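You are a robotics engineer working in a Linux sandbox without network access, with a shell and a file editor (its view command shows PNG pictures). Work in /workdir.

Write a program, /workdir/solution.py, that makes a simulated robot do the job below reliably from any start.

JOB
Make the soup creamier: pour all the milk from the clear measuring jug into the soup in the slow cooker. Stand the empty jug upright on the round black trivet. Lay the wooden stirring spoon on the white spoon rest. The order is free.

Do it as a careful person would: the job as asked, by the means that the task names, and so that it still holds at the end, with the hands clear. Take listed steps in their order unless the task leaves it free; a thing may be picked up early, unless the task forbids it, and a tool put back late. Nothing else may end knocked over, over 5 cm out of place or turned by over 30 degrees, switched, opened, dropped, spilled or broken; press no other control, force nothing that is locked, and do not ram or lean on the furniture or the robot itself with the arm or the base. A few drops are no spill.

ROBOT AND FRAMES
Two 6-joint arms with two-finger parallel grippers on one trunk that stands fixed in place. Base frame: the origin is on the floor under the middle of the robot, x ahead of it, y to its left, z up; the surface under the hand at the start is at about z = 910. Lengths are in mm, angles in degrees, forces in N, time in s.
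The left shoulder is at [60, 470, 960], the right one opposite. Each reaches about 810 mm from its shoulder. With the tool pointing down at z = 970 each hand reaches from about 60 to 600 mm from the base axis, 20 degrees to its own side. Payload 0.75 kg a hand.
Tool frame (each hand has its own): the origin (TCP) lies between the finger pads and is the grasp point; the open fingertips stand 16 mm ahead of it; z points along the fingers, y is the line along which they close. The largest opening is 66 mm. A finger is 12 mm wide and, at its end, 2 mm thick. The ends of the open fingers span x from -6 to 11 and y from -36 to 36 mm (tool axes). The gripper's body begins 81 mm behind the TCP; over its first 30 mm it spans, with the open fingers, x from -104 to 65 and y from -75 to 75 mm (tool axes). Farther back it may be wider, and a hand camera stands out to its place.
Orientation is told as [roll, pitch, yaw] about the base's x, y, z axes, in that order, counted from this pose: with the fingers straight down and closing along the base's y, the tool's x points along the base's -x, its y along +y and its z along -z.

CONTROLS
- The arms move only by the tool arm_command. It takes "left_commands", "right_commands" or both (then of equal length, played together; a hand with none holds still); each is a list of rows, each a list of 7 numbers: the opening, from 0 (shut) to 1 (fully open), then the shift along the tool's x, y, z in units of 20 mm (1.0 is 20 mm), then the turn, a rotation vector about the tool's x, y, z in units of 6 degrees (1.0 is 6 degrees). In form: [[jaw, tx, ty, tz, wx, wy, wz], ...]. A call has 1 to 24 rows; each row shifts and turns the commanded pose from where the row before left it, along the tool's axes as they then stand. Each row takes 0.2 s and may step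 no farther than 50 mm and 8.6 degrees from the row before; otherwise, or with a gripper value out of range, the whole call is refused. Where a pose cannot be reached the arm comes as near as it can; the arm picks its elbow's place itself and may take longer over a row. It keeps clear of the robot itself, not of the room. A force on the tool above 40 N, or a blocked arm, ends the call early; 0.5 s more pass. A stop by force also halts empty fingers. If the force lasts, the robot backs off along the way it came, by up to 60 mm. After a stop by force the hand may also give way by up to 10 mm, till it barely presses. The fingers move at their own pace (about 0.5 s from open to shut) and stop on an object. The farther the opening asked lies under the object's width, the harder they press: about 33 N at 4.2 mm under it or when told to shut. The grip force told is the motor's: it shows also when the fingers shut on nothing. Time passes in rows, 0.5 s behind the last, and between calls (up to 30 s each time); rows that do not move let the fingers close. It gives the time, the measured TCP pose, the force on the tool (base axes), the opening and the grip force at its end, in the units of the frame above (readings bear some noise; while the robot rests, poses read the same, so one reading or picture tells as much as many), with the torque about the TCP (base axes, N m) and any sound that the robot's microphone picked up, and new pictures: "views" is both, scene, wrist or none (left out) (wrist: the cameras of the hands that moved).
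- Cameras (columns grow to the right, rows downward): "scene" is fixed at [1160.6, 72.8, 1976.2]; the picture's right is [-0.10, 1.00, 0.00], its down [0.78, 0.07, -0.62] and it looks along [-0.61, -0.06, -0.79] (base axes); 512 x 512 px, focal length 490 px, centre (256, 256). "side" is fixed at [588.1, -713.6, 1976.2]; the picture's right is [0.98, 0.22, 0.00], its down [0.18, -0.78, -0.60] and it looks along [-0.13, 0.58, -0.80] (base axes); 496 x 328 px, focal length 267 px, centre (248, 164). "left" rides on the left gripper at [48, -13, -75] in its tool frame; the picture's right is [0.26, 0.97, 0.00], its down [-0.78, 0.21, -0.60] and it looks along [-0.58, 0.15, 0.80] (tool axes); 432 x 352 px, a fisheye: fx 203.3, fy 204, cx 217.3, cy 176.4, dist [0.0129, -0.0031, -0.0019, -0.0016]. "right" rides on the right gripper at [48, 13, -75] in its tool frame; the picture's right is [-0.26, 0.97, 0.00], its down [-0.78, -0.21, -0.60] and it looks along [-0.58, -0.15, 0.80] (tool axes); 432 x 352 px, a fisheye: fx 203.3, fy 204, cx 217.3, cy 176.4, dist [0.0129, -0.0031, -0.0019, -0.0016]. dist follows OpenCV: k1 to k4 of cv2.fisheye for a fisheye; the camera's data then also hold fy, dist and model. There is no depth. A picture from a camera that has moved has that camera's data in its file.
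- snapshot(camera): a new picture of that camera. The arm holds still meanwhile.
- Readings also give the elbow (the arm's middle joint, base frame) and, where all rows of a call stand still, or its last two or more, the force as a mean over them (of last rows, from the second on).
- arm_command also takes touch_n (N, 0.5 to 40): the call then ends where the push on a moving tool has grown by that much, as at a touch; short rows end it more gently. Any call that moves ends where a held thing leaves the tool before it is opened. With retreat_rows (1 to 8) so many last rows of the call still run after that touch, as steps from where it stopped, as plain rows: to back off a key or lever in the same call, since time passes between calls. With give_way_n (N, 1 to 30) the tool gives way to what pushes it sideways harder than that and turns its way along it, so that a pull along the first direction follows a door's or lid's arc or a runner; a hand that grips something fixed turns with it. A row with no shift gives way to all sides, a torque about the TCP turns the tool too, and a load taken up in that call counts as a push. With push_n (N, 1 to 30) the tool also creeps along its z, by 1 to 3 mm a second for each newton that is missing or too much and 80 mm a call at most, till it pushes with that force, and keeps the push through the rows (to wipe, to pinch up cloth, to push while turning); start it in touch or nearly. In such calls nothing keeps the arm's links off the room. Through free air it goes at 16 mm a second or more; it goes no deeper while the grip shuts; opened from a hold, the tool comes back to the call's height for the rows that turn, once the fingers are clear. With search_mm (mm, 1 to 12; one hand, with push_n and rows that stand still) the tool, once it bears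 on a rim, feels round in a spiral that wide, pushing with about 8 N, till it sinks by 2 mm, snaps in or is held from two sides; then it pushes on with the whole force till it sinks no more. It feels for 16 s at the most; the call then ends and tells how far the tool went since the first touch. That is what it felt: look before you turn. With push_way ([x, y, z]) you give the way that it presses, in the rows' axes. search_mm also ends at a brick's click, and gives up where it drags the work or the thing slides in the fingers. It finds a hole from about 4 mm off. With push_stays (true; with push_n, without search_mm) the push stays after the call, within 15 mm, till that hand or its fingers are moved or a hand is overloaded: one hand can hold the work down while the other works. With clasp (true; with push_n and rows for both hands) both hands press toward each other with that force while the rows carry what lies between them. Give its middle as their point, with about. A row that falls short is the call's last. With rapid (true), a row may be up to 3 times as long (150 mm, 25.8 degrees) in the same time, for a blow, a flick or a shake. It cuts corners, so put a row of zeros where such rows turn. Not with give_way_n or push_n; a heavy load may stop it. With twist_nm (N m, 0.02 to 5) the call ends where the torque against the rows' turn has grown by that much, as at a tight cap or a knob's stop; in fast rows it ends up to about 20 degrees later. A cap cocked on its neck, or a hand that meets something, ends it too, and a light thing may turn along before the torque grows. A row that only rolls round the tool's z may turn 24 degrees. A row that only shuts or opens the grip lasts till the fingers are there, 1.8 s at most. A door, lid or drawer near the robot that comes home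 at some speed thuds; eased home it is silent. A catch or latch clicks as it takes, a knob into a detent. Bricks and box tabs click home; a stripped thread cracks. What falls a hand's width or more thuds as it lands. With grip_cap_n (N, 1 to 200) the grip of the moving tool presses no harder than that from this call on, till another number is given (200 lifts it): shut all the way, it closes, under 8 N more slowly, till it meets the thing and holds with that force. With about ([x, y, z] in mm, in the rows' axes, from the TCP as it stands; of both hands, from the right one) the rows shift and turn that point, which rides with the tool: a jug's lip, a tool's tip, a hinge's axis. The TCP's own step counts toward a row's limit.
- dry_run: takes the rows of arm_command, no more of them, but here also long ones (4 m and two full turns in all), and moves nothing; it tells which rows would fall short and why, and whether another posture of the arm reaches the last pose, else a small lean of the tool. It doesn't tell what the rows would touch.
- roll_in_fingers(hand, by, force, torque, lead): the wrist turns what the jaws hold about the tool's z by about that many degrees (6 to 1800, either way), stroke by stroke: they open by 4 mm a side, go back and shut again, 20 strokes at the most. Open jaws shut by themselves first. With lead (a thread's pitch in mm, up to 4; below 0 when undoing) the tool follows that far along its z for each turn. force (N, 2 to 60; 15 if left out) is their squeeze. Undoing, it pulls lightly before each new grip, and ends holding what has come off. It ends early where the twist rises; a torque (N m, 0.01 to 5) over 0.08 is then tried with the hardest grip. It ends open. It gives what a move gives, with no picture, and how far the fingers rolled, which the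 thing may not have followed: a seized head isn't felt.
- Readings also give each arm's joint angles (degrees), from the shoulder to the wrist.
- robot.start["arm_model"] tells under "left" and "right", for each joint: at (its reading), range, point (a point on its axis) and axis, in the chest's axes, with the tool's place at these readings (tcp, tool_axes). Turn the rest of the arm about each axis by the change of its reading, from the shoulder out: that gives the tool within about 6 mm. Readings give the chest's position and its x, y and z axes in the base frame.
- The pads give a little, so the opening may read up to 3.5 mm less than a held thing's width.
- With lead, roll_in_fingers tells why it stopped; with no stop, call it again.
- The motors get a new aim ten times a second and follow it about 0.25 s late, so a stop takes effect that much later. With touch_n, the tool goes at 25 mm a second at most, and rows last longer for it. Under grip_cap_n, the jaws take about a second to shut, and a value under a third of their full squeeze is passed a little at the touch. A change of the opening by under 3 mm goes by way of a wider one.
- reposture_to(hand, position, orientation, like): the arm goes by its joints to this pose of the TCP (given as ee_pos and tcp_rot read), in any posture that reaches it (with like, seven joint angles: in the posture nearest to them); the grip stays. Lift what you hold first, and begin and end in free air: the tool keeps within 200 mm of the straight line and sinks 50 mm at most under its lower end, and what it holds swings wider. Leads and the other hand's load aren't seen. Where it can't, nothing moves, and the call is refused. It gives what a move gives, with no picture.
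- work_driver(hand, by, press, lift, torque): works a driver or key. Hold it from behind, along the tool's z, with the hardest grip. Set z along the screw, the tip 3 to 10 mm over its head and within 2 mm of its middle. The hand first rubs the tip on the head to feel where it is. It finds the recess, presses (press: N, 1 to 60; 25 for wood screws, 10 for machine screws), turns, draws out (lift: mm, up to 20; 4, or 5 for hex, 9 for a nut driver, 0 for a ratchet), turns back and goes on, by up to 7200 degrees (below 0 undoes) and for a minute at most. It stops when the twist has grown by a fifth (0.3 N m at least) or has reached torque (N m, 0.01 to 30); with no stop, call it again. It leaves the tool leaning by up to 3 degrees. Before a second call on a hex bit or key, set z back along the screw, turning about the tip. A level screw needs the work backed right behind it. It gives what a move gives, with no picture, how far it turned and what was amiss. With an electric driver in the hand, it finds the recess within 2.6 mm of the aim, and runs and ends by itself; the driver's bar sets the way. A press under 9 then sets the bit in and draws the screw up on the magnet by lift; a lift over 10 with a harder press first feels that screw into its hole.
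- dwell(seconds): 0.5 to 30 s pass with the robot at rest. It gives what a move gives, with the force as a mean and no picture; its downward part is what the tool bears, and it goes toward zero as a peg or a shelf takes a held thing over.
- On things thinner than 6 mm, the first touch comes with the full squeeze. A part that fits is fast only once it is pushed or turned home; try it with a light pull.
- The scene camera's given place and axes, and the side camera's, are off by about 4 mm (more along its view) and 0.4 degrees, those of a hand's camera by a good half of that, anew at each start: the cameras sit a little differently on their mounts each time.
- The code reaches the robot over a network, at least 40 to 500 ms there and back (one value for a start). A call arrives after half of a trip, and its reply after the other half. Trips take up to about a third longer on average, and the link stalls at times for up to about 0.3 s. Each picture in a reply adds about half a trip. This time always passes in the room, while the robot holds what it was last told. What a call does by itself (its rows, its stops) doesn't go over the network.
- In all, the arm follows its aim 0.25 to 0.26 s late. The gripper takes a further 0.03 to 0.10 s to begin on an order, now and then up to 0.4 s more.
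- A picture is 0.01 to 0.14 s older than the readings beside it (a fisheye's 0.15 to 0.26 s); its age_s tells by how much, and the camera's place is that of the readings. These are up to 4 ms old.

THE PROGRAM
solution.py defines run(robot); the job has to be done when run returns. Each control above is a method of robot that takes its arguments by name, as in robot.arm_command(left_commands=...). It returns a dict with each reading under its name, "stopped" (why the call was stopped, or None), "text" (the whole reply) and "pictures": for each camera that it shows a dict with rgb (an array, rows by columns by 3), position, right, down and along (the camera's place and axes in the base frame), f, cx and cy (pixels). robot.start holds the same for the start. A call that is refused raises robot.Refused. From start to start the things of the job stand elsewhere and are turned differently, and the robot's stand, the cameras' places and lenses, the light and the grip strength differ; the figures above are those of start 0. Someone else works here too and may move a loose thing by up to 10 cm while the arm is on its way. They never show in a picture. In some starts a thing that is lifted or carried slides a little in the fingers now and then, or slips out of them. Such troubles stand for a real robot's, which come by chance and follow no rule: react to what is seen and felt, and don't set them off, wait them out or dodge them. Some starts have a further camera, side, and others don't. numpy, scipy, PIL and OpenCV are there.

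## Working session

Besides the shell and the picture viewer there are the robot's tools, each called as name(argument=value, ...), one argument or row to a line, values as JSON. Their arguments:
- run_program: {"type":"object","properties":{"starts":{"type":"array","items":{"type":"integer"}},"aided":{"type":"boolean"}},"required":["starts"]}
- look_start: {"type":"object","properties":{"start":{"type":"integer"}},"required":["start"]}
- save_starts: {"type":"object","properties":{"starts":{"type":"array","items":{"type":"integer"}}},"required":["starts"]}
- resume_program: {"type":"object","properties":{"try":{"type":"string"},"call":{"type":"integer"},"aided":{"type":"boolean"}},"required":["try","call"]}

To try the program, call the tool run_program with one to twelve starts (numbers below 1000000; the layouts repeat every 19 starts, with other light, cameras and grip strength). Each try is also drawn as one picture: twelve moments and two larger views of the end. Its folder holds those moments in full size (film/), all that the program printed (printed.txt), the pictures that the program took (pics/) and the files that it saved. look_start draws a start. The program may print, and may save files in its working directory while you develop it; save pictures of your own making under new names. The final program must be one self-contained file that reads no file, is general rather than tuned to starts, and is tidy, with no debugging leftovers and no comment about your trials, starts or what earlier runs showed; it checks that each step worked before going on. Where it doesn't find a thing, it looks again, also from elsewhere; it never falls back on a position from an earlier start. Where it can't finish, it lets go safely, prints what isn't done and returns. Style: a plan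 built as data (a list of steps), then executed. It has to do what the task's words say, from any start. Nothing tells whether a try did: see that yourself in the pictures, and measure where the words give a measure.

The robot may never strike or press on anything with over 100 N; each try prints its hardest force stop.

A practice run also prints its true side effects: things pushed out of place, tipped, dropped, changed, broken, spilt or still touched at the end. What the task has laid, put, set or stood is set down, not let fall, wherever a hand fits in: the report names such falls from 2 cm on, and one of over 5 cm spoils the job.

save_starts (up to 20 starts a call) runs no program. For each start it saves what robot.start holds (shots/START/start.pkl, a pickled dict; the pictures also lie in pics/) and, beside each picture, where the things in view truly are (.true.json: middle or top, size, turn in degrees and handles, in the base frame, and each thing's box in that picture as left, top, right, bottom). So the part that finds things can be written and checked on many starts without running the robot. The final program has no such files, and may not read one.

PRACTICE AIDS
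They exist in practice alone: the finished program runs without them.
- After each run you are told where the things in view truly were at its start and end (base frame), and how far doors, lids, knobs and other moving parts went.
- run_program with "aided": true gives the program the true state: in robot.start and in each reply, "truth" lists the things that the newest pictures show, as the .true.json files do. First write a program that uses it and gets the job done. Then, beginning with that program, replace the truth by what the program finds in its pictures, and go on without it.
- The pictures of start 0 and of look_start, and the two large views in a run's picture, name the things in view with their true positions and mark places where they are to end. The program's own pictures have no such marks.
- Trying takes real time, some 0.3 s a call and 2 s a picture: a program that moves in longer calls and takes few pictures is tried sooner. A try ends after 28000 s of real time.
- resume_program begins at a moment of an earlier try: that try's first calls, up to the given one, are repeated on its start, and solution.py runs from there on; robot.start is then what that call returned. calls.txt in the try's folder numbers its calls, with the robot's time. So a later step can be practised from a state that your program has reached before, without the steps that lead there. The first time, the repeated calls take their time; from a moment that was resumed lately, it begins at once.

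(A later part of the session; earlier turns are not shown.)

run_program(
  starts=[7,5,1,3,17,10],
  aided=true,
)

```text
start 7: the program ran to its end; ended at 354 s after 199 calls; force stops 0; side effects: none; picture: runs/012_start7/film.png
truly, at the start (base frame, mm): measuring jug middle [380.0, 165.0, 983.0], turned 90.0 degrees; stoneware crock middle [650.0, 250.0, 1055.0], turned 76.0 degrees; trivet middle [420.0, -80.0, 920.0], turned 90.0 degrees; wooden spoon middle [399.0, -350.0, 917.0], turned 90.0 degrees; spoon rest middle [522.0, -301.0, 925.0], turned -77.0 degrees; pepper shaker middle [360.0, -580.0, 954.0], turned 130.0 degrees; carrot piece middle [590.0, 351.0, 1094.0], turned 76.0 degrees; potato chunk middle [583.0, 311.0, 1093.0], turned 76.0 degrees; potato chunk middle [593.0, 349.0, 1072.0], turned 76.0 degrees; potato chunk middle [592.0, 311.0, 1072.0], turned 76.0 degrees; carrot piece middle [574.0, 273.0, 1093.0], turned 76.0 degrees; beef crumble middle [600.0, 313.0, 1094.0], turned 76.0 degrees; potato chunk middle [591.0, 311.0, 1040.0], turned 76.0 degrees; melting cheese piece middle [626.0, 348.0, 1097.0], turned 76.0 degrees; potato chunk middle [589.0, 275.0, 1072.0], turned 76.0 degrees; slow cooker cord middle [348.0, 345.0, 822.0]
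truly, at the end (base frame, mm): measuring jug middle [412.0, -60.0, 1001.0], turned 61.0 degrees; stoneware crock middle [650.0, 250.0, 1055.0], turned 76.0 degrees; trivet middle [419.0, -81.0, 920.0], turned 91.0 degrees; wooden spoon middle [518.0, -284.0, 935.0], turned -75.0 degrees; spoon rest middle [523.0, -301.0, 925.0], turned -77.0 degrees; pepper shaker middle [360.0, -580.0, 954.0], turned 130.0 degrees; carrot piece middle [590.0, 351.0, 1094.0], turned 76.0 degrees; potato chunk middle [583.0, 311.0, 1093.0], turned 76.0 degrees; potato chunk middle [593.0, 349.0, 1072.0], turned 76.0 degrees; potato chunk middle [592.0, 311.0, 1072.0], turned 76.0 degrees; carrot piece middle [574.0, 273.0, 1093.0], turned 76.0 degrees; beef crumble middle [600.0, 313.0, 1094.0], turned 76.0 degrees; potato chunk middle [591.0, 311.0, 1040.0], turned 76.0 degrees; melting cheese piece middle [626.0, 348.0, 1097.0], turned 76.0 degrees; potato chunk middle [589.0, 275.0, 1072.0], turned 76.0 degrees; slow cooker cord middle [348.0, 345.0, 822.0]
truly, parts that move: left lid clip turns from 90 (shut) to 16 (open) degrees: 16 at the start, 16 to 16 on the way, 16 at the end; right lid clip turns from 90 (shut) to 16 (open) degrees: 16 at the start, 16 to 16 on the way, 16 at the end
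  left lower t 320 [ 471.2   18.8 1029.4] err [ 1.7 -1.6  3.9] F [1.6, -0.6, 5.2] w 5.0 q [  56.   22.   95. -106.   28.  118.]  true [ 405.2  -69.2 1002. ] yaw 61.0 tilt 1 z [928.0, 1076.0] 
   left lower t 321 [ 471.6   19.  1028.5] err [ 2.1 -1.4  7. ] F [3.0, -1.6, 7.6] w 5.0 q [  56.   22.   95. -107.   28.  120.]  true [ 406.2  -69.2 1002. ] yaw 61.0 tilt 1 z [927.0, 1077.0] 
   left lower t 322 [ 471.9   20.3 1027. ] err [ 2.4 -0.1  0.5] F [0.3, 2.1, 2.5] w 5.0 q [  56.   22.   95. -107.   28.  120.]  true [ 406.2  -68.2 1002. ] yaw 61.0 tilt 2 z [926.0, 1078.0] 
   left released t 325 [ 472.2   20.5 1027.6] err [2.7 0.1 1.1] F [0.3, 1.2, 1.8] w 38.1 q [  56.   22.   95. -107.   28.  120.]   
      true [ 406.2  -68.2 1002. ] yaw 61.0 tilt 2 z [926.0, 1078.0]
      true [ 405.2  -72.2 1001. ] yaw 61.0 tilt 0 z [928.0, 1075.0]
   left move t 329 [ 434.5   39.5 1008.3] err [  4.6  -2.3 -18.2] F [10.1, -13.9, -4.8] w 38.1 q [  59.   17.  105. -110.   31.  124.]   
   left move t 336 [ 298.6  467.  1157.3] err [-2.2 -2.9 -0.9] F [-9.1, -1.3, -10.8] w 65.9 q [  1. -20.  92.   0. 108.   1.]   
== check_jug
   #42 right spot trivet [417.6 -85.9 913.3  -0.4  -0.5  -0.6] merit 0.89 fit 0.89 shown 1.00 col 0.92 true [419. -81. 920.] yaw 91.0 tilt 0 z [910.0, 930.0]
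   #42 right search measuring jug (empty) [403.7 -77.4 930.7  61.5   0.4   0.1] merit 0.71 fit 0.71 shown 1.00 col 1.00 true [ 405.2  -72.2 1001. ] yaw 61.0 tilt 0 z [928.0, 1075.0]
   #42 right search measuring jug [392.9 -94.6 941.6  62.    4.1   0.3] merit 0.49 fit 0.49 shown 1.00 col 1.00 true [ 405.2  -72.2 1001. ] yaw 61.0 tilt 0 z [928.0, 1075.0]
== park
   right move t 345 [ 300.2 -467.8 1163.5] err [-0.7  2.1  5.1] F [-0.5, 1.1, 5.2] w 66.0 q [  0. -20.  90.   0. 109.  -0.]   
== check_spoon
   right move t 348 [ 429.5 -309.7 1151.6] err [-2.7 -1.3  1.1] F [-9.4, -5.9, -6.0] w 66.0 q [28. -1. 76. -9. 88. 27.]   
   #43 right spot wooden spoon [ 513.4 -277.8  933.   -77.7   -5.2   -2. ] merit 0.93 fit 0.93 shown 1.00 col 0.88 true [ 518. -284.  935.] yaw -75.0 tilt 5 z [925.0, 944.0]
   #43 right track spoon rest [ 516.5 -308.3  916.8  -75.3   -0.2    0.6] merit 0.73 fit 0.87 shown 0.50 col 0.60 true [ 523. -301.  925.] yaw -77.0 tilt 7 z [904.0, 945.0]
== park
   right move t 354 [ 305.6 -467.5 1157.7] err [ 4.7  2.4 -0.7] F [10.5, 0.9, 7.9] w 66.0 q [  1. -18.  90.  -0. 109.   1.]   
Done: lay the spoon on the spoon rest.
Done: pour the milk into the soup and stand the jug on the trivet.

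start 5: the program ran to its end; ended at 1871 s after 2111 calls; force stops 0; side effects: wooden spoon was dropped, not set down; picture: runs/012_start5/film.png
truly, at the start (base frame, mm): measuring jug middle [337.0, 74.0, 983.0], turned -87.0 degrees; stoneware crock middle [600.0, 200.0, 1055.0], turned 76.0 degrees; trivet middle [370.0, -130.0, 920.0], turned 90.0 degrees; wooden spoon middle [329.0, -405.0, 917.0], turned 80.0 degrees; spoon rest middle [488.0, -404.0, 925.0], turned -95.0 degrees; pepper shaker middle [310.0, -630.0, 954.0], turned 130.0 degrees; carrot piece middle [540.0, 301.0, 1094.0], turned 76.0 degrees; potato chunk middle [543.0, 299.0, 1072.0], turned 76.0 degrees; potato chunk middle [533.0, 261.0, 1093.0], turned 76.0 degrees; potato chunk middle [542.0, 261.0, 1072.0], turned 76.0 degrees; melting cheese piece middle [576.0, 298.0, 1097.0], turned 76.0 degrees; beef crumble middle [550.0, 263.0, 1094.0], turned 76.0 degrees; carrot piece middle [524.0, 223.0, 1093.0], turned 76.0 degrees; potato chunk middle [541.0, 261.0, 1040.0], turned 76.0 degrees; potato chunk middle [603.0, 316.0, 1100.0], turned 76.0 degrees; potato chunk middle [580.0, 288.0, 1071.0], turned 76.0 degrees
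truly, at the end (base frame, mm): measuring jug middle [333.0, 121.0, 982.0], turned -101.0 degrees; stoneware crock middle [600.0, 200.0, 1055.0], turned 76.0 degrees; trivet middle [370.0, -130.0, 920.0], turned 90.0 degrees; wooden spoon middle [524.0, -158.0, 917.0], turned -70.0 degrees; spoon rest middle [488.0, -403.0, 925.0], turned -96.0 degrees; pepper shaker middle [310.0, -630.0, 954.0], turned 130.0 degrees; carrot piece middle [540.0, 301.0, 1094.0], turned 76.0 degrees; potato chunk middle [543.0, 299.0, 1072.0], turned 76.0 degrees; potato chunk middle [533.0, 261.0, 1093.0], turned 76.0 degrees; potato chunk middle [542.0, 261.0, 1072.0], turned 76.0 degrees; melting cheese piece middle [576.0, 298.0, 1097.0], turned 76.0 degrees; beef crumble middle [550.0, 263.0, 1094.0], turned 76.0 degrees; potato chunk middle [541.0, 261.0, 1040.0], turned 76.0 degrees; carrot piece middle [524.0, 223.0, 1093.0], turned 76.0 degrees; potato chunk middle [603.0, 316.0, 1100.0], turned 76.0 degrees; potato chunk middle [586.0, 278.0, 1099.0], turned 76.0 degrees
truly, parts that move: left lid clip turns from 90 (shut) to 16 (open) degrees: 16 at the start, 16 to 16 on the way, 16 at the end
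3 [ 318.8   31.5 1040.3] err [-0.9  2.2 23.8] F [0.1, -2.6, 4.2] w 5.9 q [ 80.  16. 103. -88.  65. 119.]  true [333.2 134.8 999. ] yaw -99.0 tilt 4 z [921.0, 1077.0] 
   left lower t 1854 [ 318.7   31.5 1035. ] err [-1.   2.2 22.5] F [0.9, -3.4, 4.9] w 5.9 q [ 80.  17. 103. -89.  65. 120.]  true [333.2 134.8 994. ] yaw -99.0 tilt 3 z [917.0, 1072.0] 
   left lower t 1855 [ 318.9   31.  1031. ] err [-0.8  1.7 22.5] F [-0.4, -3.0, 5.2] w 5.9 q [ 80.  17. 103. -89.  65. 120.]  true [333.2 133.8 990. ] yaw -99.0 tilt 3 z [912.0, 1068.0] 
   left lower t 1855 [ 318.5   31.9 1027.3] err [-1.2  2.6 22.8] F [0.1, -3.3, 4.4] w 5.9 q [ 80.  18. 104. -89.  65. 121.]  true [333.2 134.8 986. ] yaw -99.0 tilt 3 z [909.0, 1064.0] 
   left lower t 1856 [ 318.8   31.3 1025.4] err [-0.9  2.  24.9] F [-0.4, -2.9, 6.5] w 5.9 q [ 80.  18. 104. -90.  65. 121.]  true [333.4 134.8 985. ] yaw -100.0 tilt 3 z [908.0, 1063.0] 
   left lower t 1857 [ 318.7   30.  1022.4] err [-1.   0.7 25.9] F [-1.3, -1.6, 7.1] w 5.9 q [ 80.  18. 104. -90.  65. 121.]  true [334.4 133.8 984. ] yaw -100.0 tilt 2 z [909.0, 1059.0] 
   left lower t 1858 [ 318.8   29.5 1020. ] err [-0.9  0.2 27.5] F [-0.1, -4.6, 7.8] w 6.0 q [ 80.  19. 104. -91.  65. 122.]  true [334.4 133.8 983. ] yaw -100.0 tilt 1 z [910.0, 1057.0] 
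   left lower t 1858 [ 318.8   28.9 1018.3] err [-0.9 -0.4 29.8] F [-0.8, -2.0, 10.2] w 6.0 q [ 80.  19. 104. -91.  65. 122.]  true [335.4 133.8 982. ] yaw -100.0 tilt 0 z [910.0, 1055.0] 
   left lower t 1859 [ 318.8   28.4 1018.1] err [-0.9 -0.9 33.6] F [-1.9, -1.0, 12.6] w 6.2 q [ 80.  19. 104. -92.  65. 123.]  true [335.4 132.8 983. ] yaw -100.0 tilt 0 z [910.0, 1055.0] 
   left lower t 1860 [ 318.8   28.4 1018.1] err [-0.9 -0.9 28.6] F [-2.4, -1.3, 9.2] w 6.2 q [ 80.  19. 104. -92.  65. 123.]  true [335.4 132.8 983. ] yaw -100.0 tilt 0 z [910.0, 1055.0] 
   left released t 1862 [ 318.9   29.  1014.5] err [-0.8 -0.3 25. ] F [-0.2, -2.6, 4.8] w 38.2 q [ 80.  19. 104. -92.  65. 124.]   
      true [335.4 132.8 983. ] yaw -100.0 tilt 0 z [910.0, 1055.0]
      true [335.7 134.7 982. ] yaw -101.0 tilt 0 z [910.0, 1055.0]
   left move t 1865 [276.3  36.9 996.3] err [ 0.7 -1.5  6.8] F [1.5, -16.0, -5.0] w 38.0 q [ 86.  19. 108. -89.  70. 126.]   
   left move t 1871 [ 293.6  478.9 1157. ] err [-6.3  8.8 -1.1] F [-9.5, -1.6, -12.3] w 66.0 q [ -5. -21.  93.   3. 108.  -4.]   
== park
NOT DONE: lay the spoon on the spoon rest.
NOT DONE: pour the milk into the soup and stand the jug on the trivet.

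start 1: the program ran to its end; ended at 3400 s after 3956 calls; force stops 1, the hardest at 40 N; side effects: wooden spoon was dropped, not set down; picture: runs/012_start1/film.png
truly, at the start (base frame, mm): measuring jug middle [430.0, 215.0, 983.0], turned 90.0 degrees; stoneware crock middle [700.0, 300.0, 1055.0], turned 76.0 degrees; trivet middle [470.0, -30.0, 920.0], turned 90.0 degrees; wooden spoon middle [449.0, -300.0, 917.0], turned 90.0 degrees; spoon rest middle [595.0, -327.0, 925.0], turned -89.0 degrees; pepper shaker middle [410.0, -530.0, 954.0], turned 130.0 degrees; potato chunk middle [633.0, 361.0, 1093.0], turned 76.0 degrees; slow cooker cord middle [398.0, 395.0, 822.0]; carrot piece middle [624.0, 323.0, 1093.0], turned 76.0 degrees; potato chunk middle [643.0, 399.0, 1072.0], turned 76.0 degrees; potato chunk middle [642.0, 361.0, 1072.0], turned 76.0 degrees; beef crumble middle [650.0, 363.0, 1094.0], turned 76.0 degrees; beef chunk middle [647.0, 395.0, 1041.0], turned 76.0 degrees; striped soup bowl middle [525.0, -675.0, 934.0], turned 90.0 degrees; potato chunk middle [639.0, 325.0, 1072.0], turned 76.0 degrees; carrot piece middle [653.0, 335.0, 1094.0], turned 76.0 degrees
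truly, at the end (base frame, mm): measuring jug middle [440.0, 211.0, 983.0], turned 93.0 degrees; stoneware crock middle [700.0, 300.0, 1055.0], turned 76.0 degrees; trivet middle [470.0, -30.0, 920.0], turned 90.0 degrees; wooden spoon middle [516.0, -142.0, 915.0], turned -168.0 degrees; spoon rest middle [601.0, -325.0, 925.0], turned -98.0 degrees; pepper shaker middle [410.0, -530.0, 954.0], turned 130.0 degrees; slow cooker cord middle [398.0, 395.0, 822.0]; potato chunk middle [633.0, 361.0, 1093.0], turned 76.0 degrees; carrot piece middle [624.0, 323.0, 1093.0], turned 76.0 degrees; potato chunk middle [643.0, 399.0, 1072.0], turned 76.0 degrees; potato chunk middle [642.0, 361.0, 1072.0], turned 76.0 degrees; striped soup bowl middle [525.0, -675.0, 934.0], turned 90.0 degrees; beef crumble middle [650.0, 363.0, 1094.0], turned 76.0 degrees; beef chunk middle [647.0, 395.0, 1041.0], turned 76.0 degrees; potato chunk middle [639.0, 325.0, 1072.0], turned 76.0 degrees; carrot piece middle [653.0, 335.0, 1094.0], turned 76.0 degrees
truly, parts that move: left lid clip turns from 90 (shut) to 16 (open) degrees: 16 at the start, 16 to 16 on the way, 16 at the end; right lid clip turns from 90 (shut) to 16 (open) degrees: 16 at the start, 16 to 16 on the way, 16 at the end
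r [-3.7  0.6  0.8] F [0.1, -0.5, 6.0] w 8.1 q [  44.   -9.  137. -104.   45.  131.]  true [437.7 201.  997. ] yaw 93.0 tilt 6 z [915.0, 1079.0] 
   left lower t 3384 [ 430.3  304.5 1016.2] err [-3.3  0.6  1. ] F [0.6, 0.6, 6.5] w 8.1 q [  44.   -8.  137. -105.   46.  132.]  true [437.7 201.  993. ] yaw 93.0 tilt 6 z [911.0, 1075.0] 
   left lower t 3385 [ 430.8  304.2 1012.5] err [-2.8  0.3  1.3] F [0.4, -0.9, 6.6] w 8.1 q [  44.   -7.  138. -106.   46.  133.]  true [438.7 200.  989. ] yaw 93.0 tilt 6 z [908.0, 1071.0] 
   left lower t 3386 [ 430.4  304.7 1009.9] err [-3.2  0.8  2.7] F [0.7, -0.3, 7.5] w 8.1 q [  44.   -7.  138. -107.   46.  134.]  true [438.7 200.  988. ] yaw 93.0 tilt 6 z [906.0, 1069.0] 
   left lower t 3387 [ 431.1  304.9 1007.3] err [-2.5  1.   4.1] F [0.2, 0.0, 7.3] w 8.0 q [  44.   -6.  138. -108.   46.  136.]  true [438.7 200.  987. ] yaw 93.0 tilt 5 z [907.0, 1066.0] 
   left lower t 3388 [ 430.5  305.9 1004. ] err [-3.1  2.   4.8] F [1.1, -0.1, 7.9] w 8.0 q [  44.   -6.  138. -109.   47.  137.]  true [437.7 200.  986. ] yaw 93.0 tilt 4 z [909.0, 1062.0] 
   left lower t 3388 [ 431.4  306.2 1001.4] err [-2.2  2.3  6.2] F [1.0, -0.5, 9.7] w 8.0 q [  44.   -5.  139. -110.   47.  139.]  true [437.7 200.  985. ] yaw 93.0 tilt 3 z [908.0, 1061.0] 
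   left lower t 3389 [432.1 306.5 999.9] err [-1.5  2.6  8.7] F [2.0, 0.5, 11.3] w 8.0 q [  44.   -5.  139. -111.   48.  140.]  true [438.7 200.  984. ] yaw 93.0 tilt 2 z [908.0, 1060.0] 
   left lower t 3390 [432.8 307.  999. ] err [-0.8  3.1 11.8] F [0.5, 2.2, 14.5] w 8.0 q [  44.   -4.  139. -112.   48.  141.]  true [439.7 200.  984. ] yaw 93.0 tilt 2 z [907.0, 1060.0] 
   left lower t 3391 [433.  308.1 998.4] err [-0.6  4.2  6.2] F [3.3, 0.6, 6.7] w 8.0 q [  44.   -4.  139. -111.   48.  141.]  true [439.7 201.  984. ] yaw 93.0 tilt 3 z [907.0, 1061.0] 
   left released t 3392 [431.  306.2 994.8] err [-2.6  2.3  2.6] F [1.2, -1.1, 5.2] w 37.9 q [  44.   -4.  139. -111.   48.  140.]   
      true [439.7 201.  984. ] yaw 93.0 tilt 3 z [907.0, 1061.0]
      true [440.7 197.  983. ] yaw 93.0 tilt 1 z [909.0, 1057.0]
   left move t 3395 [387.9 302.7 984.5] err [-0.7  0.6 -7.7] F [11.0, -8.6, -6.1] w 37.9 q [  52.   -8.  145. -104.   53.  138.]   
   left move t 3400 [ 292.6  469.8 1157.8] err [-7.8  0.  -0.8] F [-8.2, -1.3, -10.8] w 66.0 q [  0. -21.  93.  -0. 108.   0.]   
== park
NOT DONE: lay the spoon on the spoon rest.
NOT DONE: pour the milk into the soup and stand the jug on the trivet.

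start 3: the program ran to its end; ended at 403 s after 256 calls; force stops 1, the hardest at 40 N; side effects: wooden spoon is still touched; picture: runs/012_start3/film.png
truly, at the start (base frame, mm): measuring jug middle [330.0, 215.0, 983.0], turned 90.0 degrees; stoneware crock middle [600.0, 300.0, 1055.0], turned 76.0 degrees; trivet middle [370.0, -30.0, 920.0], turned 90.0 degrees; wooden spoon middle [349.0, -300.0, 917.0], turned 90.0 degrees; spoon rest middle [484.0, -317.0, 925.0], turned -90.0 degrees; pepper shaker middle [310.0, -530.0, 954.0], turned 130.0 degrees; carrot piece middle [540.0, 401.0, 1094.0], turned 76.0 degrees; potato chunk middle [533.0, 361.0, 1093.0], turned 76.0 degrees; potato chunk middle [543.0, 399.0, 1072.0], turned 76.0 degrees; carrot piece middle [524.0, 323.0, 1093.0], turned 76.0 degrees; potato chunk middle [542.0, 361.0, 1072.0], turned 76.0 degrees; beef crumble middle [550.0, 363.0, 1094.0], turned 76.0 degrees; melting cheese piece middle [576.0, 398.0, 1097.0], turned 76.0 degrees; potato chunk middle [539.0, 325.0, 1072.0], turned 76.0 degrees; carrot piece middle [553.0, 335.0, 1094.0], turned 76.0 degrees; potato chunk middle [547.0, 313.0, 1094.0], turned 76.0 degrees
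truly, at the end (base frame, mm): measuring jug middle [339.0, 212.0, 983.0], turned 92.0 degrees; stoneware crock middle [600.0, 300.0, 1055.0], turned 76.0 degrees; trivet middle [370.0, -30.0, 920.0], turned 90.0 degrees; wooden spoon middle [300.0, -199.0, 1237.0], turned -112.0 degrees; spoon rest middle [484.0, -317.0, 925.0], turned -90.0 degrees; carrot piece middle [540.0, 401.0, 1094.0], turned 76.0 degrees; potato chunk middle [533.0, 361.0, 1093.0], turned 76.0 degrees; potato chunk middle [543.0, 399.0, 1072.0], turned 76.0 degrees; carrot piece middle [524.0, 323.0, 1093.0], turned 76.0 degrees; potato chunk middle [542.0, 361.0, 1072.0], turned 76.0 degrees; beef crumble middle [550.0, 363.0, 1094.0], turned 76.0 degrees; melting cheese piece middle [576.0, 398.0, 1097.0], turned 76.0 degrees; potato chunk middle [539.0, 325.0, 1072.0], turned 76.0 degrees; carrot piece middle [553.0, 335.0, 1094.0], turned 76.0 degrees; potato chunk middle [546.0, 313.0, 1094.0], turned 76.0 degrees; beef chunk middle [538.0, 326.0, 1044.0], turned 76.0 degrees
 93.0 tilt 4 z [923.0, 1084.0] 
   left lower t 382 [ 330.9  299.6 1027.3] err [-1.9  0.4  3.2] F [-2.7, -1.9, 5.9] w 8.3 q [ 66. -21. 146. -87.  62. 121.]  true [337.7 202.  999. ] yaw 93.0 tilt 4 z [919.0, 1080.0] 
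   left lower t 383 [ 331.3  299.5 1022.8] err [-1.5  0.3  2.7] F [-2.2, -2.0, 5.4] w 8.3 q [ 65. -20. 146. -88.  62. 122.]  true [338.7 202.  995. ] yaw 93.0 tilt 4 z [914.0, 1075.0] 
   left lower t 384 [ 331.6  299.3 1019.3] err [-1.2  0.1  3.2] F [-2.1, -3.1, 6.2] w 8.3 q [ 65. -19. 146. -88.  62. 124.]  true [338.7 201.  991. ] yaw 93.0 tilt 4 z [911.0, 1072.0] 
   left lower t 385 [ 331.5  300.3 1015.7] err [-1.3  1.1  3.6] F [-2.8, -2.8, 5.8] w 8.3 q [ 65. -19. 147. -89.  61. 125.]  true [338.7 202.  988. ] yaw 93.0 tilt 4 z [907.0, 1068.0] 
   left lower t 386 [ 332.3  299.5 1012.3] err [-0.5  0.3  4.2] F [-1.0, -2.0, 7.4] w 7.9 q [ 65. -18. 147. -90.  61. 127.]  true [338.7 201.  986. ] yaw 93.0 tilt 3 z [908.0, 1065.0] 
   left lower t 387 [ 332.5  300.1 1008.6] err [-0.3  0.9  4.5] F [-0.4, -2.2, 7.5] w 7.9 q [ 65. -18. 148. -90.  61. 128.]  true [338.5 200.  985. ] yaw 92.0 tilt 3 z [909.0, 1061.0] 
   left lower t 388 [ 332.9  299.9 1006.5] err [0.1 0.7 6.4] F [0.3, -0.4, 9.0] w 7.9 q [ 65. -17. 148. -91.  61. 130.]  true [338.5 200.  984. ] yaw 92.0 tilt 2 z [909.0, 1059.0] 
   left lower t 389 [ 333.3  300.1 1004.9] err [0.5 0.9 8.8] F [2.5, 0.8, 13.3] w 8.2 q [ 65. -17. 149. -92.  61. 131.]  true [338.5 200.  983. ] yaw 92.0 tilt 1 z [908.0, 1058.0] 
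   left lower t 390 [ 334.1  300.1 1004.6] err [ 1.3  0.9 12.5] F [1.7, 2.7, 17.7] w 8.2 q [ 65. -16. 149. -93.  61. 132.]  true [339.5 199.  983. ] yaw 92.0 tilt 1 z [909.0, 1057.0] 
   left lower t 391 [ 334.2  300.7 1004. ] err [1.4 1.5 6.9] F [3.3, 0.5, 4.4] w 8.2 q [ 65. -16. 149. -93.  61. 132.]  true [339.5 200.  983. ] yaw 92.0 tilt 2 z [908.0, 1058.0] 
   left released t 394 [ 334.   300.9 1004.1] err [1.2 1.7 7. ] F [2.7, 2.1, 1.6] w 38.4 q [ 65. -16. 149. -93.  62. 132.]   
      true [339.5 200.  983. ] yaw 92.0 tilt 2 z [908.0, 1058.0]
      true [339.5 198.  983. ] yaw 92.0 tilt 1 z [909.0, 1057.0]
   left move t 398 [288.6 296.8 995.1] err [ 0.8 -1.  -2. ] F [6.2, -13.1, -4.2] w 38.4 q [ 78. -17. 151. -83.  70. 131.]   
   left move t 402 [ 294.9  468.1 1158.2] err [-5.5 -1.5  0.3] F [-8.6, -1.0, -10.7] w 66.1 q [  1. -20.  92.  -0. 109.   1.]   
== park
NOT DONE: lay the spoon on the spoon rest.
NOT DONE: pour the milk into the soup and stand the jug on the trivet.

start 17: the program ran to its end; ended at 244 s after 167 calls; force stops 0; side effects: none; picture: runs/012_start17/film.png
truly, at the start (base frame, mm): measuring jug middle [380.0, 165.0, 983.0], turned 90.0 degrees; stoneware crock middle [650.0, 250.0, 1055.0], turned 76.0 degrees; trivet middle [420.0, -80.0, 920.0], turned 90.0 degrees; wooden spoon middle [341.0, -368.0, 916.0], turned -92.0 degrees; spoon rest middle [520.0, -344.0, 925.0], turned -78.0 degrees; pepper shaker middle [360.0, -580.0, 954.0], turned 130.0 degrees; potato chunk middle [583.0, 311.0, 1093.0], turned 76.0 degrees; potato chunk middle [592.0, 311.0, 1072.0], turned 76.0 degrees; carrot piece middle [574.0, 273.0, 1093.0], turned 76.0 degrees; beef crumble middle [600.0, 313.0, 1094.0],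 turned 76.0 degrees; melting cheese piece middle [626.0, 348.0, 1097.0], turned 76.0 degrees; potato chunk middle [589.0, 275.0, 1072.0], turned 76.0 degrees; carrot piece middle [603.0, 285.0, 1094.0], turned 76.0 degrees; slow cooker cord middle [348.0, 345.0, 822.0]; potato chunk middle [630.0, 338.0, 1071.0], turned 76.0 degrees; potato chunk middle [597.0, 263.0, 1094.0], turned 76.0 degrees
truly, at the end (base frame, mm): measuring jug middle [423.0, -71.0, 1001.0], turned 63.0 degrees; stoneware crock middle [650.0, 250.0, 1055.0], turned 76.0 degrees; trivet middle [420.0, -80.0, 920.0], turned 90.0 degrees; wooden spoon middle [518.0, -326.0, 932.0], turned -79.0 degrees; spoon rest middle [521.0, -344.0, 925.0], turned -81.0 degrees; pepper shaker middle [360.0, -580.0, 954.0], turned 130.0 degrees; potato chunk middle [583.0, 311.0, 1093.0], turned 76.0 degrees; potato chunk middle [592.0, 311.0, 1072.0], turned 76.0 degrees; carrot piece middle [574.0, 273.0, 1093.0], turned 76.0 degrees; beef crumble middle [600.0, 313.0, 1094.0], turned 76.0 degrees; melting cheese piece middle [626.0, 348.0, 1097.0], turned 76.0 degrees; potato chunk middle [589.0, 275.0, 1072.0], turned 76.0 degrees; slow cooker cord middle [348.0, 345.0, 822.0]; carrot piece middle [603.0, 285.0, 1094.0], turned 76.0 degrees; potato chunk middle [630.0, 338.0, 1071.0], turned 76.0 degrees; potato chunk middle [596.0, 263.0, 1094.0], turned 76.0 degrees
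truly, parts that move: left lid clip turns from 90 (shut) to 16 (open) degrees: 16 at the start, 16 to 16 on the way, 16 at the end; right lid clip turns from 90 (shut) to 16 (open) degrees: 16 at the start, 16 to 16 on the way, 16 at the end
  left lower t 215 [ 458.    13.  1024.5] err [-0.5  0.8  5.1] F [2.1, -0.5, 7.5] w 8.6 q [  57.   21.   97. -110.   27.  129.]  true [ 416.6  -74.5 1004. ] yaw 63.0 tilt 5 z [922.0, 1086.0] 
   left lower t 216 [ 458.3   13.4 1023.8] err [-0.2  1.2  8.4] F [1.5, -0.7, 9.2] w 8.6 q [  57.   21.   97. -111.   28.  131.]  true [ 416.6  -74.5 1004. ] yaw 63.0 tilt 6 z [922.0, 1086.0] 
   left lower t 217 [ 459.2   15.  1022.2] err [0.7 2.8 1.8] F [-3.4, 8.0, 3.2] w 8.6 q [  57.   21.   97. -110.   28.  130.]  true [ 417.9  -73.6 1004. ] yaw 64.0 tilt 6 z [921.0, 1088.0] 
   left released t 220 [ 460.1   16.  1021.8] err [1.6 3.8 1.4] F [-1.2, 1.5, -1.6] w 38.4 q [  57.   21.   97. -109.   28.  130.]   
      true [ 417.9  -73.6 1004. ] yaw 64.0 tilt 6 z [921.0, 1088.0]
      true [ 416.6  -83.5 1001. ] yaw 63.0 tilt 0 z [929.0, 1074.0]
   left move t 223 [ 420.9   32.8 1000.9] err [  1.2  -2.3 -19.5] F [9.0, -12.8, -4.9] w 38.4 q [  60.   17.  107. -113.   31.  134.]   
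   left move t 229 [ 297.8  468.5 1156.5] err [-2.8 -1.  -1.7] F [-8.1, -1.9, -10.6] w 65.3 q [  0. -20.  92.   0. 108.   0.]   
== check_jug
   #34 right spot trivet [408.3 -81.5 915.3   0.3   0.6   0.8] merit 0.94 fit 0.94 shown 1.00 col 0.98 true [420. -80. 920.] yaw 90.0 tilt 0 z [911.0, 929.0]
   #34 right search measuring jug (empty) [404.9 -85.6 932.3  62.6   1.3   1.3] merit 0.65 fit 0.65 shown 1.00 col 1.00 true [ 416.6  -83.5 1001. ] yaw 63.0 tilt 0 z [929.0, 1074.0]
   #34 right search measuring jug [404.8 -84.8 931.3  62.5   1.2   1.6] merit 0.58 fit 0.58 shown 1.00 col 1.00 true [ 416.6  -83.5 1001. ] yaw 63.0 tilt 0 z [929.0, 1074.0]
== park
   right move t 237 [ 297.6 -467.  1162.9] err [-2.6  2.6  4.8] F [0.5, 0.4, 5.9] w 66.0 q [  0. -20.  91.   0. 109.   0.]   
== check_spoon
   right move t 239 [ 412.4 -349.3 1160.8] err [-5.7 -1.3 -0.9] F [-11.7, -6.8, -10.9] w 66.0 q [23. -7. 81. -8. 88. 22.]   
   #35 right spot wooden spoon [ 497.8 -313.2  941.1  -81.    -2.6    2.4] merit 0.93 fit 0.93 shown 1.00 col 0.86 true [ 518. -326.  932.] yaw -79.0 tilt 5 z [919.0, 944.0]
   #35 right track spoon rest [ 495.7 -353.   932.3  -82.7   -1.8    2.4] merit 0.71 fit 0.88 shown 0.48 col 0.60 true [ 521. -344.  925.] yaw -81.0 tilt 7 z [904.0, 945.0]
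== park
   right move t 244 [ 302.8 -467.6 1157.7] err [ 2.6  2.  -0.4] F [13.0, 0.8, 9.3] w 66.0 q [  0. -19.  91.   0. 109.   1.]   
Done: lay the spoon on the spoon rest.
Done: pour the milk into the soup and stand the jug on the trivet.

start 10: the program ran to its end; ended at 226 s after 159 calls; force stops 0; side effects: none; picture: runs/012_start10/film.png
truly, at the start (base frame, mm): measuring jug middle [336.0, 176.0, 983.0], turned -95.0 degrees; stoneware crock middle [600.0, 300.0, 1055.0], turned 76.0 degrees; trivet middle [370.0, -30.0, 920.0], turned 90.0 degrees; wooden spoon middle [349.0, -300.0, 917.0], turned 90.0 degrees; spoon rest middle [459.0, -333.0, 925.0], turned 85.0 degrees; pepper shaker middle [310.0, -530.0, 954.0], turned 130.0 degrees; carrot piece middle [540.0, 401.0, 1094.0], turned 76.0 degrees; potato chunk middle [533.0, 361.0, 1093.0], turned 76.0 degrees; potato chunk middle [543.0, 399.0, 1072.0], turned 76.0 degrees; carrot piece middle [524.0, 323.0, 1093.0], turned 76.0 degrees; potato chunk middle [542.0, 361.0, 1072.0], turned 76.0 degrees; beef crumble middle [550.0, 363.0, 1094.0], turned 76.0 degrees; potato chunk middle [541.0, 361.0, 1040.0], turned 76.0 degrees; melting cheese piece middle [576.0, 398.0, 1097.0], turned 76.0 degrees; carrot piece middle [553.0, 335.0, 1094.0], turned 76.0 degrees; potato chunk middle [539.0, 325.0, 1072.0], turned 76.0 degrees
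truly, at the end (base frame, mm): measuring jug middle [352.0, -34.0, 1001.0], turned 178.0 degrees; stoneware crock middle [600.0, 300.0, 1055.0], turned 76.0 degrees; trivet middle [370.0, -30.0, 920.0], turned 90.0 degrees; wooden spoon middle [468.0, -349.0, 931.0], turned 91.0 degrees; spoon rest middle [458.0, -333.0, 925.0], turned 86.0 degrees; pepper shaker middle [310.0, -530.0, 954.0], turned 130.0 degrees; carrot piece middle [540.0, 401.0, 1094.0], turned 76.0 degrees; potato chunk middle [533.0, 361.0, 1093.0], turned 76.0 degrees; potato chunk middle [543.0, 399.0, 1072.0], turned 76.0 degrees; carrot piece middle [524.0, 323.0, 1093.0], turned 76.0 degrees; potato chunk middle [542.0, 361.0, 1072.0], turned 76.0 degrees; beef crumble middle [550.0, 363.0, 1094.0], turned 76.0 degrees; potato chunk middle [541.0, 361.0, 1040.0], turned 76.0 degrees; melting cheese piece middle [576.0, 398.0, 1097.0], turned 76.0 degrees; potato chunk middle [539.0, 325.0, 1072.0], turned 76.0 degrees; carrot piece middle [553.0, 335.0, 1094.0], turned 76.0 degrees
truly, parts that move: left lid clip turns from 90 (shut) to 16 (open) degrees: 16 at the start, 16 to 16 on the way, 16 at the end
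r t 201 [ 297.8  -26.8 1039.9] err [1.3 0.8 2.2] F [0.8, -2.8, 8.3] w 6.3 q [  52.   14.  110.  119.   42. -132.]  true [ 366.   -33.5 1001. ] yaw 178.0 tilt 1 z [927.0, 1075.0] 
   left lower t 201 [ 298.   -27.2 1039.7] err [1.5 0.4 6. ] F [1.9, -1.8, 10.4] w 6.3 q [  52.   14.  110.  120.   43. -132.]  true [ 365.   -33.5 1001. ] yaw 178.0 tilt 1 z [927.0, 1076.0] 
   left lower t 202 [ 297.2  -27.4 1039.2] err [0.7 0.2 0.5] F [-1.5, -1.2, 4.9] w 6.3 q [  52.   14.  110.  120.   43. -132.]  true [ 365.   -34.5 1002. ] yaw 178.0 tilt 2 z [926.0, 1077.0] 
   left released t 204 [ 297.   -26.8 1037.1] err [ 0.5  0.8 -1.6] F [0.0, -0.7, 5.8] w 38.1 q [  52.   14.  110.  119.   43. -131.]   
      true [ 365.   -34.5 1002. ] yaw 178.0 tilt 2 z [926.0, 1077.0]
      true [ 366.   -34.5 1001. ] yaw 178.0 tilt 1 z [928.0, 1075.0]
   left move t 207 [ 298.1   15.  1022. ] err [  2.6  -2.4 -16.7] F [8.8, -12.4, -5.4] w 38.1 q [  48.   11.  118.  117.   47. -132.]   
   left move t 213 [ 298.7  468.3 1156. ] err [-1.6 -1.3 -2.2] F [-9.1, -1.7, -11.8] w 66.2 q [  0. -20.  92.   0. 108.  -0.]   
== check_jug
   #34 right spot trivet [378.9 -39.8 908.   -1.9   0.5  -1. ] merit 0.93 fit 0.93 shown 1.00 col 0.97 true [370. -30. 920.] yaw 90.0 tilt 1 z [910.0, 930.0]
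   #34 right search measuring jug (empty) [375.1 -41.6 925.6 177.   -0.8  -1.4] merit 0.76 fit 0.76 shown 1.00 col 1.00 true [ 366.   -34.5 1001. ] yaw 178.0 tilt 1 z [928.0, 1075.0]
   #34 right search measuring jug [374.9 -39.3 928.6 178.9   0.8  -1.6] merit 0.63 fit 0.63 shown 1.00 col 1.00 true [ 366.   -34.5 1001. ] yaw 178.0 tilt 1 z [928.0, 1075.0]
== park
   right move t 220 [ 298.1 -467.8 1159.7] err [-2.1  2.9  1.3] F [-4.6, 0.1, -3.4] w 65.9 q [  0. -20.  91.   0. 109.  -1.]   
== check_spoon
   right move t 222 [ 375.4 -337.7 1148. ] err [-4.  -1.6 -1.9] F [-10.5, -6.4, -10.5] w 65.9 q [ 28. -13.  89.  -9.  86.  27.]   
   #35 right spot wooden spoon [ 470.7 -358.7  933.6   92.6    3.5    1. ] merit 0.95 fit 0.95 shown 1.00 col 0.93 true [ 468. -349.  931.] yaw 91.0 tilt 4 z [917.0, 946.0]
   #35 right track spoon rest [ 462.9 -333.1  918.3   92.5    2.8    1.2] merit 0.65 fit 0.76 shown 0.51 col 0.80 true [ 458. -333.  925.] yaw 86.0 tilt 3 z [908.0, 942.0]
== park
   right move t 226 [ 306.8 -469.7 1155.2] err [ 6.6  1.  -3.2] F [12.5, 1.1, 9.0] w 65.9 q [  0. -18.  90.  -0. 108.   0.]   
Done: lay the spoon on the spoon rest.
Done: pour the milk into the soup and stand the jug on the trivet.
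```

```bash
cd /workdir; grep -vE 'scene search|side search' runs/012_start3/printed.txt | cut -c1-235 | head -75
```

```text
== find_rest
   right move t 7 [ 405.8 -323.4 1146.1] err [-2.6 -1.1 -1.3] F [-11.5, -6.4, -8.3] w 65.7 q [ 28.  -7.  83. -10.  86.  27.]   
   #3 right spot spoon rest [ 497.1 -317.7  904.1  -89.5    2.4   -1.9] merit 0.94 fit 0.94 shown 1.00 col 0.96 true [ 484. -317.  925.] yaw -90.0 tilt 10 z [902.0, 948.0]
== pick_up_spoon
   right move t 16 [ 276.  -313.5 1146.9] err [ 2.2  4.2 -2.9] F [7.7, 7.3, 7.3] w 65.7 q [ 47. -25. 100. -15.  92.  45.]   
   #6 right spot wooden spoon [ 358.2 -299.   915.    90.7    5.7   -0.9] merit 0.93 fit 0.93 shown 1.00 col 0.90 true [ 349. -300.  917.] yaw 90.0 tilt 3 z [909.0, 925.0]
   right move t 22 [ 355.3 -230.6 1059.9] err [-2.  -2.6 -1.1] F [-11.1, -8.7, -5.7] w 41.9 q [ 39.   4.  85.  -0.  92. 128.]   
   #7 right track wooden spoon [ 350.2 -299.1  912.4   88.2    3.5   -0.2] merit 0.94 fit 0.94 shown 1.00 col 0.94 true [ 349. -300.  917.] yaw 90.0 tilt 3 z [909.0, 925.0]
   right move t 28 [ 352.1 -265.2  957.9] err [ 1.   1.1 -7.6] F [13.6, 9.0, 0.8] w 41.9 q [ 34.   2. 107.   3.  70. 124.]   
   #8 right track wooden spoon [ 348.8 -304.6  910.4   88.     2.5   -0.8] merit 0.97 fit 0.97 shown 0.83 col 0.93 true [ 349. -300.  917.] yaw 90.0 tilt 3 z [909.0, 925.0]
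   lower to 913.0
   right lower t 34 [ 349.2 -271.   952.4] err [ 2.1  0.  -0.6] F [5.1, 3.6, 5.0] w 41.9 q [ 34.   0. 111.   2.  66. 125.]   
   right lower t 35 [ 349.2 -271.   949.7] err [2.1 0.  0.7] F [4.6, 2.6, 4.7] w 41.9 q [ 34.   0. 111.   2.  66. 125.]   
   right lower t 36 [ 348.6 -271.6  946.7] err [ 1.5 -0.6  1.7] F [3.5, 3.9, 6.1] w 41.9 q [ 34.   0. 112.   2.  65. 125.]   
   right lower t 37 [ 348.7 -271.5  944.8] err [ 1.6 -0.5  3.8] F [2.9, 2.6, 6.1] w 41.9 q [ 34.   0. 112.   2.  64. 125.]   
   right lower t 38 [ 348.6 -271.5  941.5] err [ 1.5 -0.5  4.5] F [0.8, 1.1, 5.9] w 41.9 q [ 34.   1. 113.   2.  63. 125.]   
   right lower t 39 [ 349.4 -270.8  937.4] err [2.3 0.2 4.4] F [1.6, 0.3, 6.6] w 41.9 q [ 34.   1. 113.   2.  62. 125.]   
   right lower t 40 [ 348.6 -271.7  932.9] err [ 1.5 -0.7  3.9] F [1.3, 1.2, 6.3] w 41.9 q [ 34.   1. 114.   2.  62. 125.]   
   right lower t 41 [ 348.5 -271.7  929. ] err [ 1.4 -0.7  4. ] F [1.0, 0.5, 6.6] w 41.9 q [ 34.   2. 114.   2.  61. 125.]   
   right lower t 42 [ 349.1 -271.1  928.4] err [ 2.  -0.1  7.4] F [3.7, 1.5, 19.1] w 42.7 q [ 34.   2. 114.   2.  60. 125.]   
   right lower t 43 [ 350.  -270.5  928.5] err [ 2.9  0.5 11.5] F [3.7, 0.6, 24.1] w 42.7 q [ 34.   2. 114.   2.  60. 125.]   
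   right lower t 44 [ 349.6 -270.7  928.6] err [2.5 0.3 6.6] F [-2.6, -1.6, 10.8] w 42.1 q [ 34.   2. 114.   2.  60. 125.]   
   #9 right track wooden spoon [ 348.1 -305.2  909.8   88.1    2.3   -1. ] merit 0.92 fit 0.92 shown 0.81 col 0.90 true [ 349. -300.  917.] yaw 90.0 tilt 3 z [909.0, 925.0]
   right grasped t 49 [ 349.  -270.8  928.6] err [1.9 0.2 6.6] F [1.3, 0.5, 12.5] w 22.5 q [ 34.   2. 114.   2.  60. 125.]  true [ 350. -300.  917.] yaw 90.0 tilt 4 z [909.0, 925.0] 
   right move t 52 [ 347.8 -271.  1030.2] err [  0.7   0.  -11.8] F [1.6, 1.6, -9.2] w 22.5 q [ 34.  -2.  99.   2.  82. 126.]  true [ 348. -300. 1019.] yaw 90.0 tilt 2 z [1008.0, 1030.0] 
== lay_spoon
   right move t 64 [ 392.3 -341.5 1050. ] err [-1.   0.9  0.1] F [-13.4, -5.1, -7.6] w 22.5 q [ 22.   0.  91.  -1.  90. -66.]  true [ 392. -317. 1039.] yaw -90.0 tilt 6 z [1029.0, 1049.0] 
   #12 right track wooden spoon [ 394.6 -307.5 1033.6  -91.7   -0.4   -0.1] merit 0.76 fit 0.93 shown 0.49 col 0.86 true [ 392. -317. 1039.] yaw -90.0 tilt 6 z [1030.0, 1049.0]
   #12 right spot spoon rest [ 490.9 -319.3  902.3  -90.2    0.3   -0.8] merit 0.55 fit 0.95 shown 0.34 col 0.98 true [ 484. -317.  925.] yaw -90.0 tilt 10 z [902.0, 948.0]
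   right move t 68 [ 488.2 -361.9 1108.7] err [-2.   2.3 -0.2] F [-21.3, -5.1, -13.2] w 22.5 q [ 15.  20.  52.  -1. 109. -74.]  true [ 488. -336. 1098.] yaw -90.0 tilt 6 z [1088.0, 1109.0] 
   #13 right track wooden spoon [ 491.8 -323.6 1090.4  -91.6   -0.    -0.5] merit 0.76 fit 0.91 shown 0.50 col 0.88 true [ 488. -336. 1099.] yaw -90.0 tilt 6 z [1088.0, 1109.0]
   #13 right spot spoon rest [ 386.5 -317.   909.6  -79.5    0.6   -0.6] merit 0.37 fit 0.38 shown 0.59 col 0.94 true [ 484. -317.  925.] yaw -90.0 tilt 10 z [902.0, 948.0]
   right move t 73 [ 398.9 -355.9 1045. ] err [ 6.5  1.6 -6.9] F [15.9, 4.4, 4.9] w 22.5 q [ 19.   2.  90.  -1.  91. -71.]  true [ 397. -331. 1034.] yaw -88.0 tilt 8 z [1023.0, 1045.0] 
   #14 right track wooden spoon [ 398.5 -321.5 1027.9  -89.9   -0.7    1.2] merit 0.69 fit 0.85 shown 0.49 col 0.86 true [ 396. -331. 1034.] yaw -88.0 tilt 8 z [1023.0, 1045.0]
   #14 right spot spoon rest [ 488.3 -313.9  899.1  -83.1    0.4    0.3] merit 0.51 fit 0.98 shown 0.31 col 0.99 true [ 484. -317.  925.] yaw -90.0 tilt 10 z [902.0, 948.0]
   right move t 77 [ 490.3 -371.6 1108.9] err [-0.4  2.8 -0.5] F [-19.5, -4.7, -12.8] w 22.5 q [ 13.  21.  52.  -1. 110. -77.]  true [ 489. -346. 1099.] yaw -88.0 tilt 7 z [1087.0, 1110.0] 
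   #15 right track wooden spoon [ 494.4 -328.1 1085.9  -89.6    0.8   -0.2] merit 0.80 fit 0.91 shown 0.53 col 0.86 true [ 490. -346. 1099.] yaw -88.0 tilt 7 z [1088.0, 1110.0]
   #15 right spot spoon rest [ 654.5 -395.7  909.3  166.6   -0.7   -0.4] merit 0.43 fit 0.43 shown 0.75 col 0.91 true [ 484. -317.  925.] yaw -90.0 tilt 10 z [902.0, 948.0]
   right move t 82 [ 398.9 -344.3 1040.5] err [ 4.9  1.5 -7.8] F [16.2, 6.3, 3.5] w 22.5 q [ 21.   4.  90.  -2.  92. -69.]  true [ 397. -320. 1029.] yaw -88.0 tilt 9 z [1015.0, 1044.0] 
   #16 right track wooden spoon [ 397.3 -310.5 1024.8  -89.8   -0.6    1.6] merit 0.65 fit 0.80 shown 0.49 col 0.82 true [ 396. -320. 1029.] yaw -88.0 tilt 8 z [1015.0, 1043.0]
   #16 right spot spoon rest [ 490.2 -314.4  895.5  -83.6    0.2    0. ] merit 0.53 fit 0.98 shown 0.32 col 0.99 true [ 484. -317.  925.] yaw -90.0 tilt 10 z [902.0, 948.0]
   right move t 86 [ 487.1 -366.9 1106.7] err [ 0.4  2.  -1.6] F [-20.0, -4.7, -13.6] w 22.5 q [ 14.  21.  52.  -2. 110. -76.]  true [ 485. -342. 1096.] yaw -88.0 tilt 7 z [1085.0, 1107.0] 
   #17 right track wooden spoon [ 490.9 -315.3 1079.2  -89.9    0.4    3.5] merit 0.78 fit 0.79 shown 0.59 col 0.84 true [ 486. -342. 1097.] yaw -88.0 tilt 7 z [1086.0, 1108.0]
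   #17 right spot spoon rest [ 669.4 -396.   898.6  166.9   -0.     1.4] merit 0.39 fit 0.39 shown 0.82 col 0.91 true [ 484. -317.  925.] yaw -90.0 tilt 10 z [902.0, 948.0]
lay spoon: the spoon rest is not to be found
== draw_back
== find_rest
== pick_up_spoon
== lay_spoon
   right move t 94 [ 394.6 -349.2 1050.8] err [ 4.7  1.1 -5.9] F [15.6, 6.0, 4.7] w 22.5 q [ 21.   2.  89.  -2.  93. -68.]  true [ 394. -325. 1039.] yaw -90.0 tilt 8 z [1024.0, 1054.0] 
   #20 right track wooden spoon [ 398.4 -303.2 1018.4  -91.3    0.9    2.9] merit 0.71 fit 0.71 shown 0.64 col 0.88 true [ 393. -325. 1039.] yaw -90.0 tilt 9 z [1024.0, 1054.0]
   #20 right spot spoon rest [ 489.6 -319.7  904.4  -90.3    0.4   -0.2] merit 0.47 fit 0.94 shown 0.30 col 0.98 true [ 484. -317.  925.] yaw -90.0 tilt 10 z [902.0, 948.0]
   right move t 98 [ 481.  -370.1 1115.7] err [-1.4  2.6 -1. ] F [-20.0, -4.4, -12.9] w 22.5 q [ 14.  20.  52.  -2. 111. -75.]  true [ 480. -345. 1105.] yaw -90.0 tilt 7 z [1093.0, 1116.0] 
   #21 right track wooden spoon [ 487.5 -316.4 1084.8  -91.1    1.3   -0.9] merit 0.61 fit 0.61 shown 0.76 col 0.86 true [ 481. -345. 1105.] yaw -90.0 tilt 7 z [1094.0, 1116.0]
   #21 right spot spoon rest [ 377.4 -315.5  919.2   87.5   -0.9    0.5] merit 0.60 fit 0.63 shown 0.58 col 0.81 true [ 484. -317.  925.] yaw -90.0 tilt 10 z [902.0, 948.0]
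   right move t 109 [ 473.3 -287.2 1110.8] err [  5.9   2.5 -12.6] F [16.7, 6.2, 8.6] w 22.5 q [ 23.  20.  52.   1. 106. 116.]  true [ 473. -315. 1100.] yaw 89.0 tilt 3 z [1088.0, 1112.0] 
   #22 right track wooden spoon [ 471.8 -321.3 1093.9   87.4    0.3   -1. ] merit 0.73 fit 0.90 shown 0.49 col 0.86 true [ 472. -315. 1100.] yaw 89.0 tilt 3 z [1088.0, 1112.0]
   #22 right spot spoon rest [ 376.3 -280.   917.2   84.8   -0.1   -0.5] merit 0.43 fit 0.69 shown 0.38 col 0.60 true [ 484. -317.  925.] yaw -90.0 tilt 10 z [902.0, 948.0]
   right move t 120 [ 398.1 -351.2 1040.2] err [ 4.1  2.4 -8.9] F [15.6, 6.2, 4.6] w 22.5 q [ 20.   1.  93.  -1.  88. -70.]  true [ 397. -326. 1029.] yaw -88.0 tilt 6 z [1019.0, 1039.0] 
   #23 right track wooden spoon [ 398.7 -317.8 1023.7  -90.2   -0.4    0. ] merit 0.71 fit 0.87 shown 0.49 col 0.89 true [ 396. -327. 1029.] yaw -88.0 tilt 6 z [1019.0, 1039.0]
   #23 right spot spoon rest [ 487.4 -314.   899.4  -81.1    1.8    0.5] merit 0.53 fit 0.88 shown 0.36 col 1.00 true [ 484. -317.  925.] yaw -90.0 tilt 10 z [902.0, 948.0]
   right move t 124 [ 492.9 -370.2 1107.6] err [-2.2  2.3 -0.8] F [-20.1, -3.4, -12.7] w 22.5 q [ 14.  21.  53.  -1. 108. -77.]  true [ 492. -345. 1097.] yaw -88.0 tilt 6 z [1086.0, 1108.0] 
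   #24 right track wooden spoon [ 494.9 -335.9 1091.3  -90.1   -0.1   -0.9] merit 0.77 fit 0.95 shown 0.49 col 0.89 true [ 492. -345. 1097.] yaw -88.0 tilt 6 z [1086.0, 1109.0]
   #24 right spot spoon rest [ 388.3 -319.2  913.2  -77.1   -0.2    0.3] merit 0.40 fit 0.40 shown 0.63 col 0.92 true [ 484. -317.  925.] yaw -90.0 tilt 10 z [902.0, 948.0]
   right move t 129 [ 400.8 -336.7 1030.7] err [ 4.4  0.6 -9.7] F [15.6, 5.6, 3.8] w 22.5 q [ 22.   4.  91.  -1.  89. -69.]  true [ 399. -312. 1020.] yaw -88.0 tilt 8 z [1009.0, 1031.0] 
   #25 right track wooden spoon [ 400.2 -302.6 1013.3  -89.7   -1.     1.8] merit 0.69 fit 0.86 shown 0.49 col 0.85 true [ 398. -312. 1019.] yaw -88.0 tilt 8 z [1008.0, 1031.0]
   #25 right spot spoon rest [ 489.9 -314.3  895.4  -83.3    0.4   -0.1] merit 0.57 fit 0.94 shown 0.37 col 0.99 true [ 484. -317.  925.] yaw -90.0 tilt 10 z [902.0, 948.0]
   right move t 133 [ 493.8 -358.1 1099. ] err [-0.8  2.2 -1.4] F [-20.8, -5.1, -11.7] w 22.5 q [ 15.  21.  53.  -1. 107. -76.]  true [ 492. -333. 1089.] yaw -88.0 tilt 6 z [1077.0, 1100.0] 
   #26 right track wooden spoon [ 495.2 -323.4 1082.7  -89.6    0.    -0.3] merit 0.81 fit 0.98 shown 0.49 col 0.90 true [ 493. -333. 1089.] yaw -88.0 tilt 6 z [1078.0, 1101.0]
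   #26 right spot spoon rest [ 666.  -395.5  900.4  166.4    0.4    0.9] merit 0.41 fit 0.41 shown 0.79 col 0.91 true [ 484. -317.  925.] yaw -90.0 tilt 10 z [902.0, 948.0]
lay spoon: the spoon rest is not to be found
== draw_back
== find_rest
== pick_up_spoon
== lay_spoon
```

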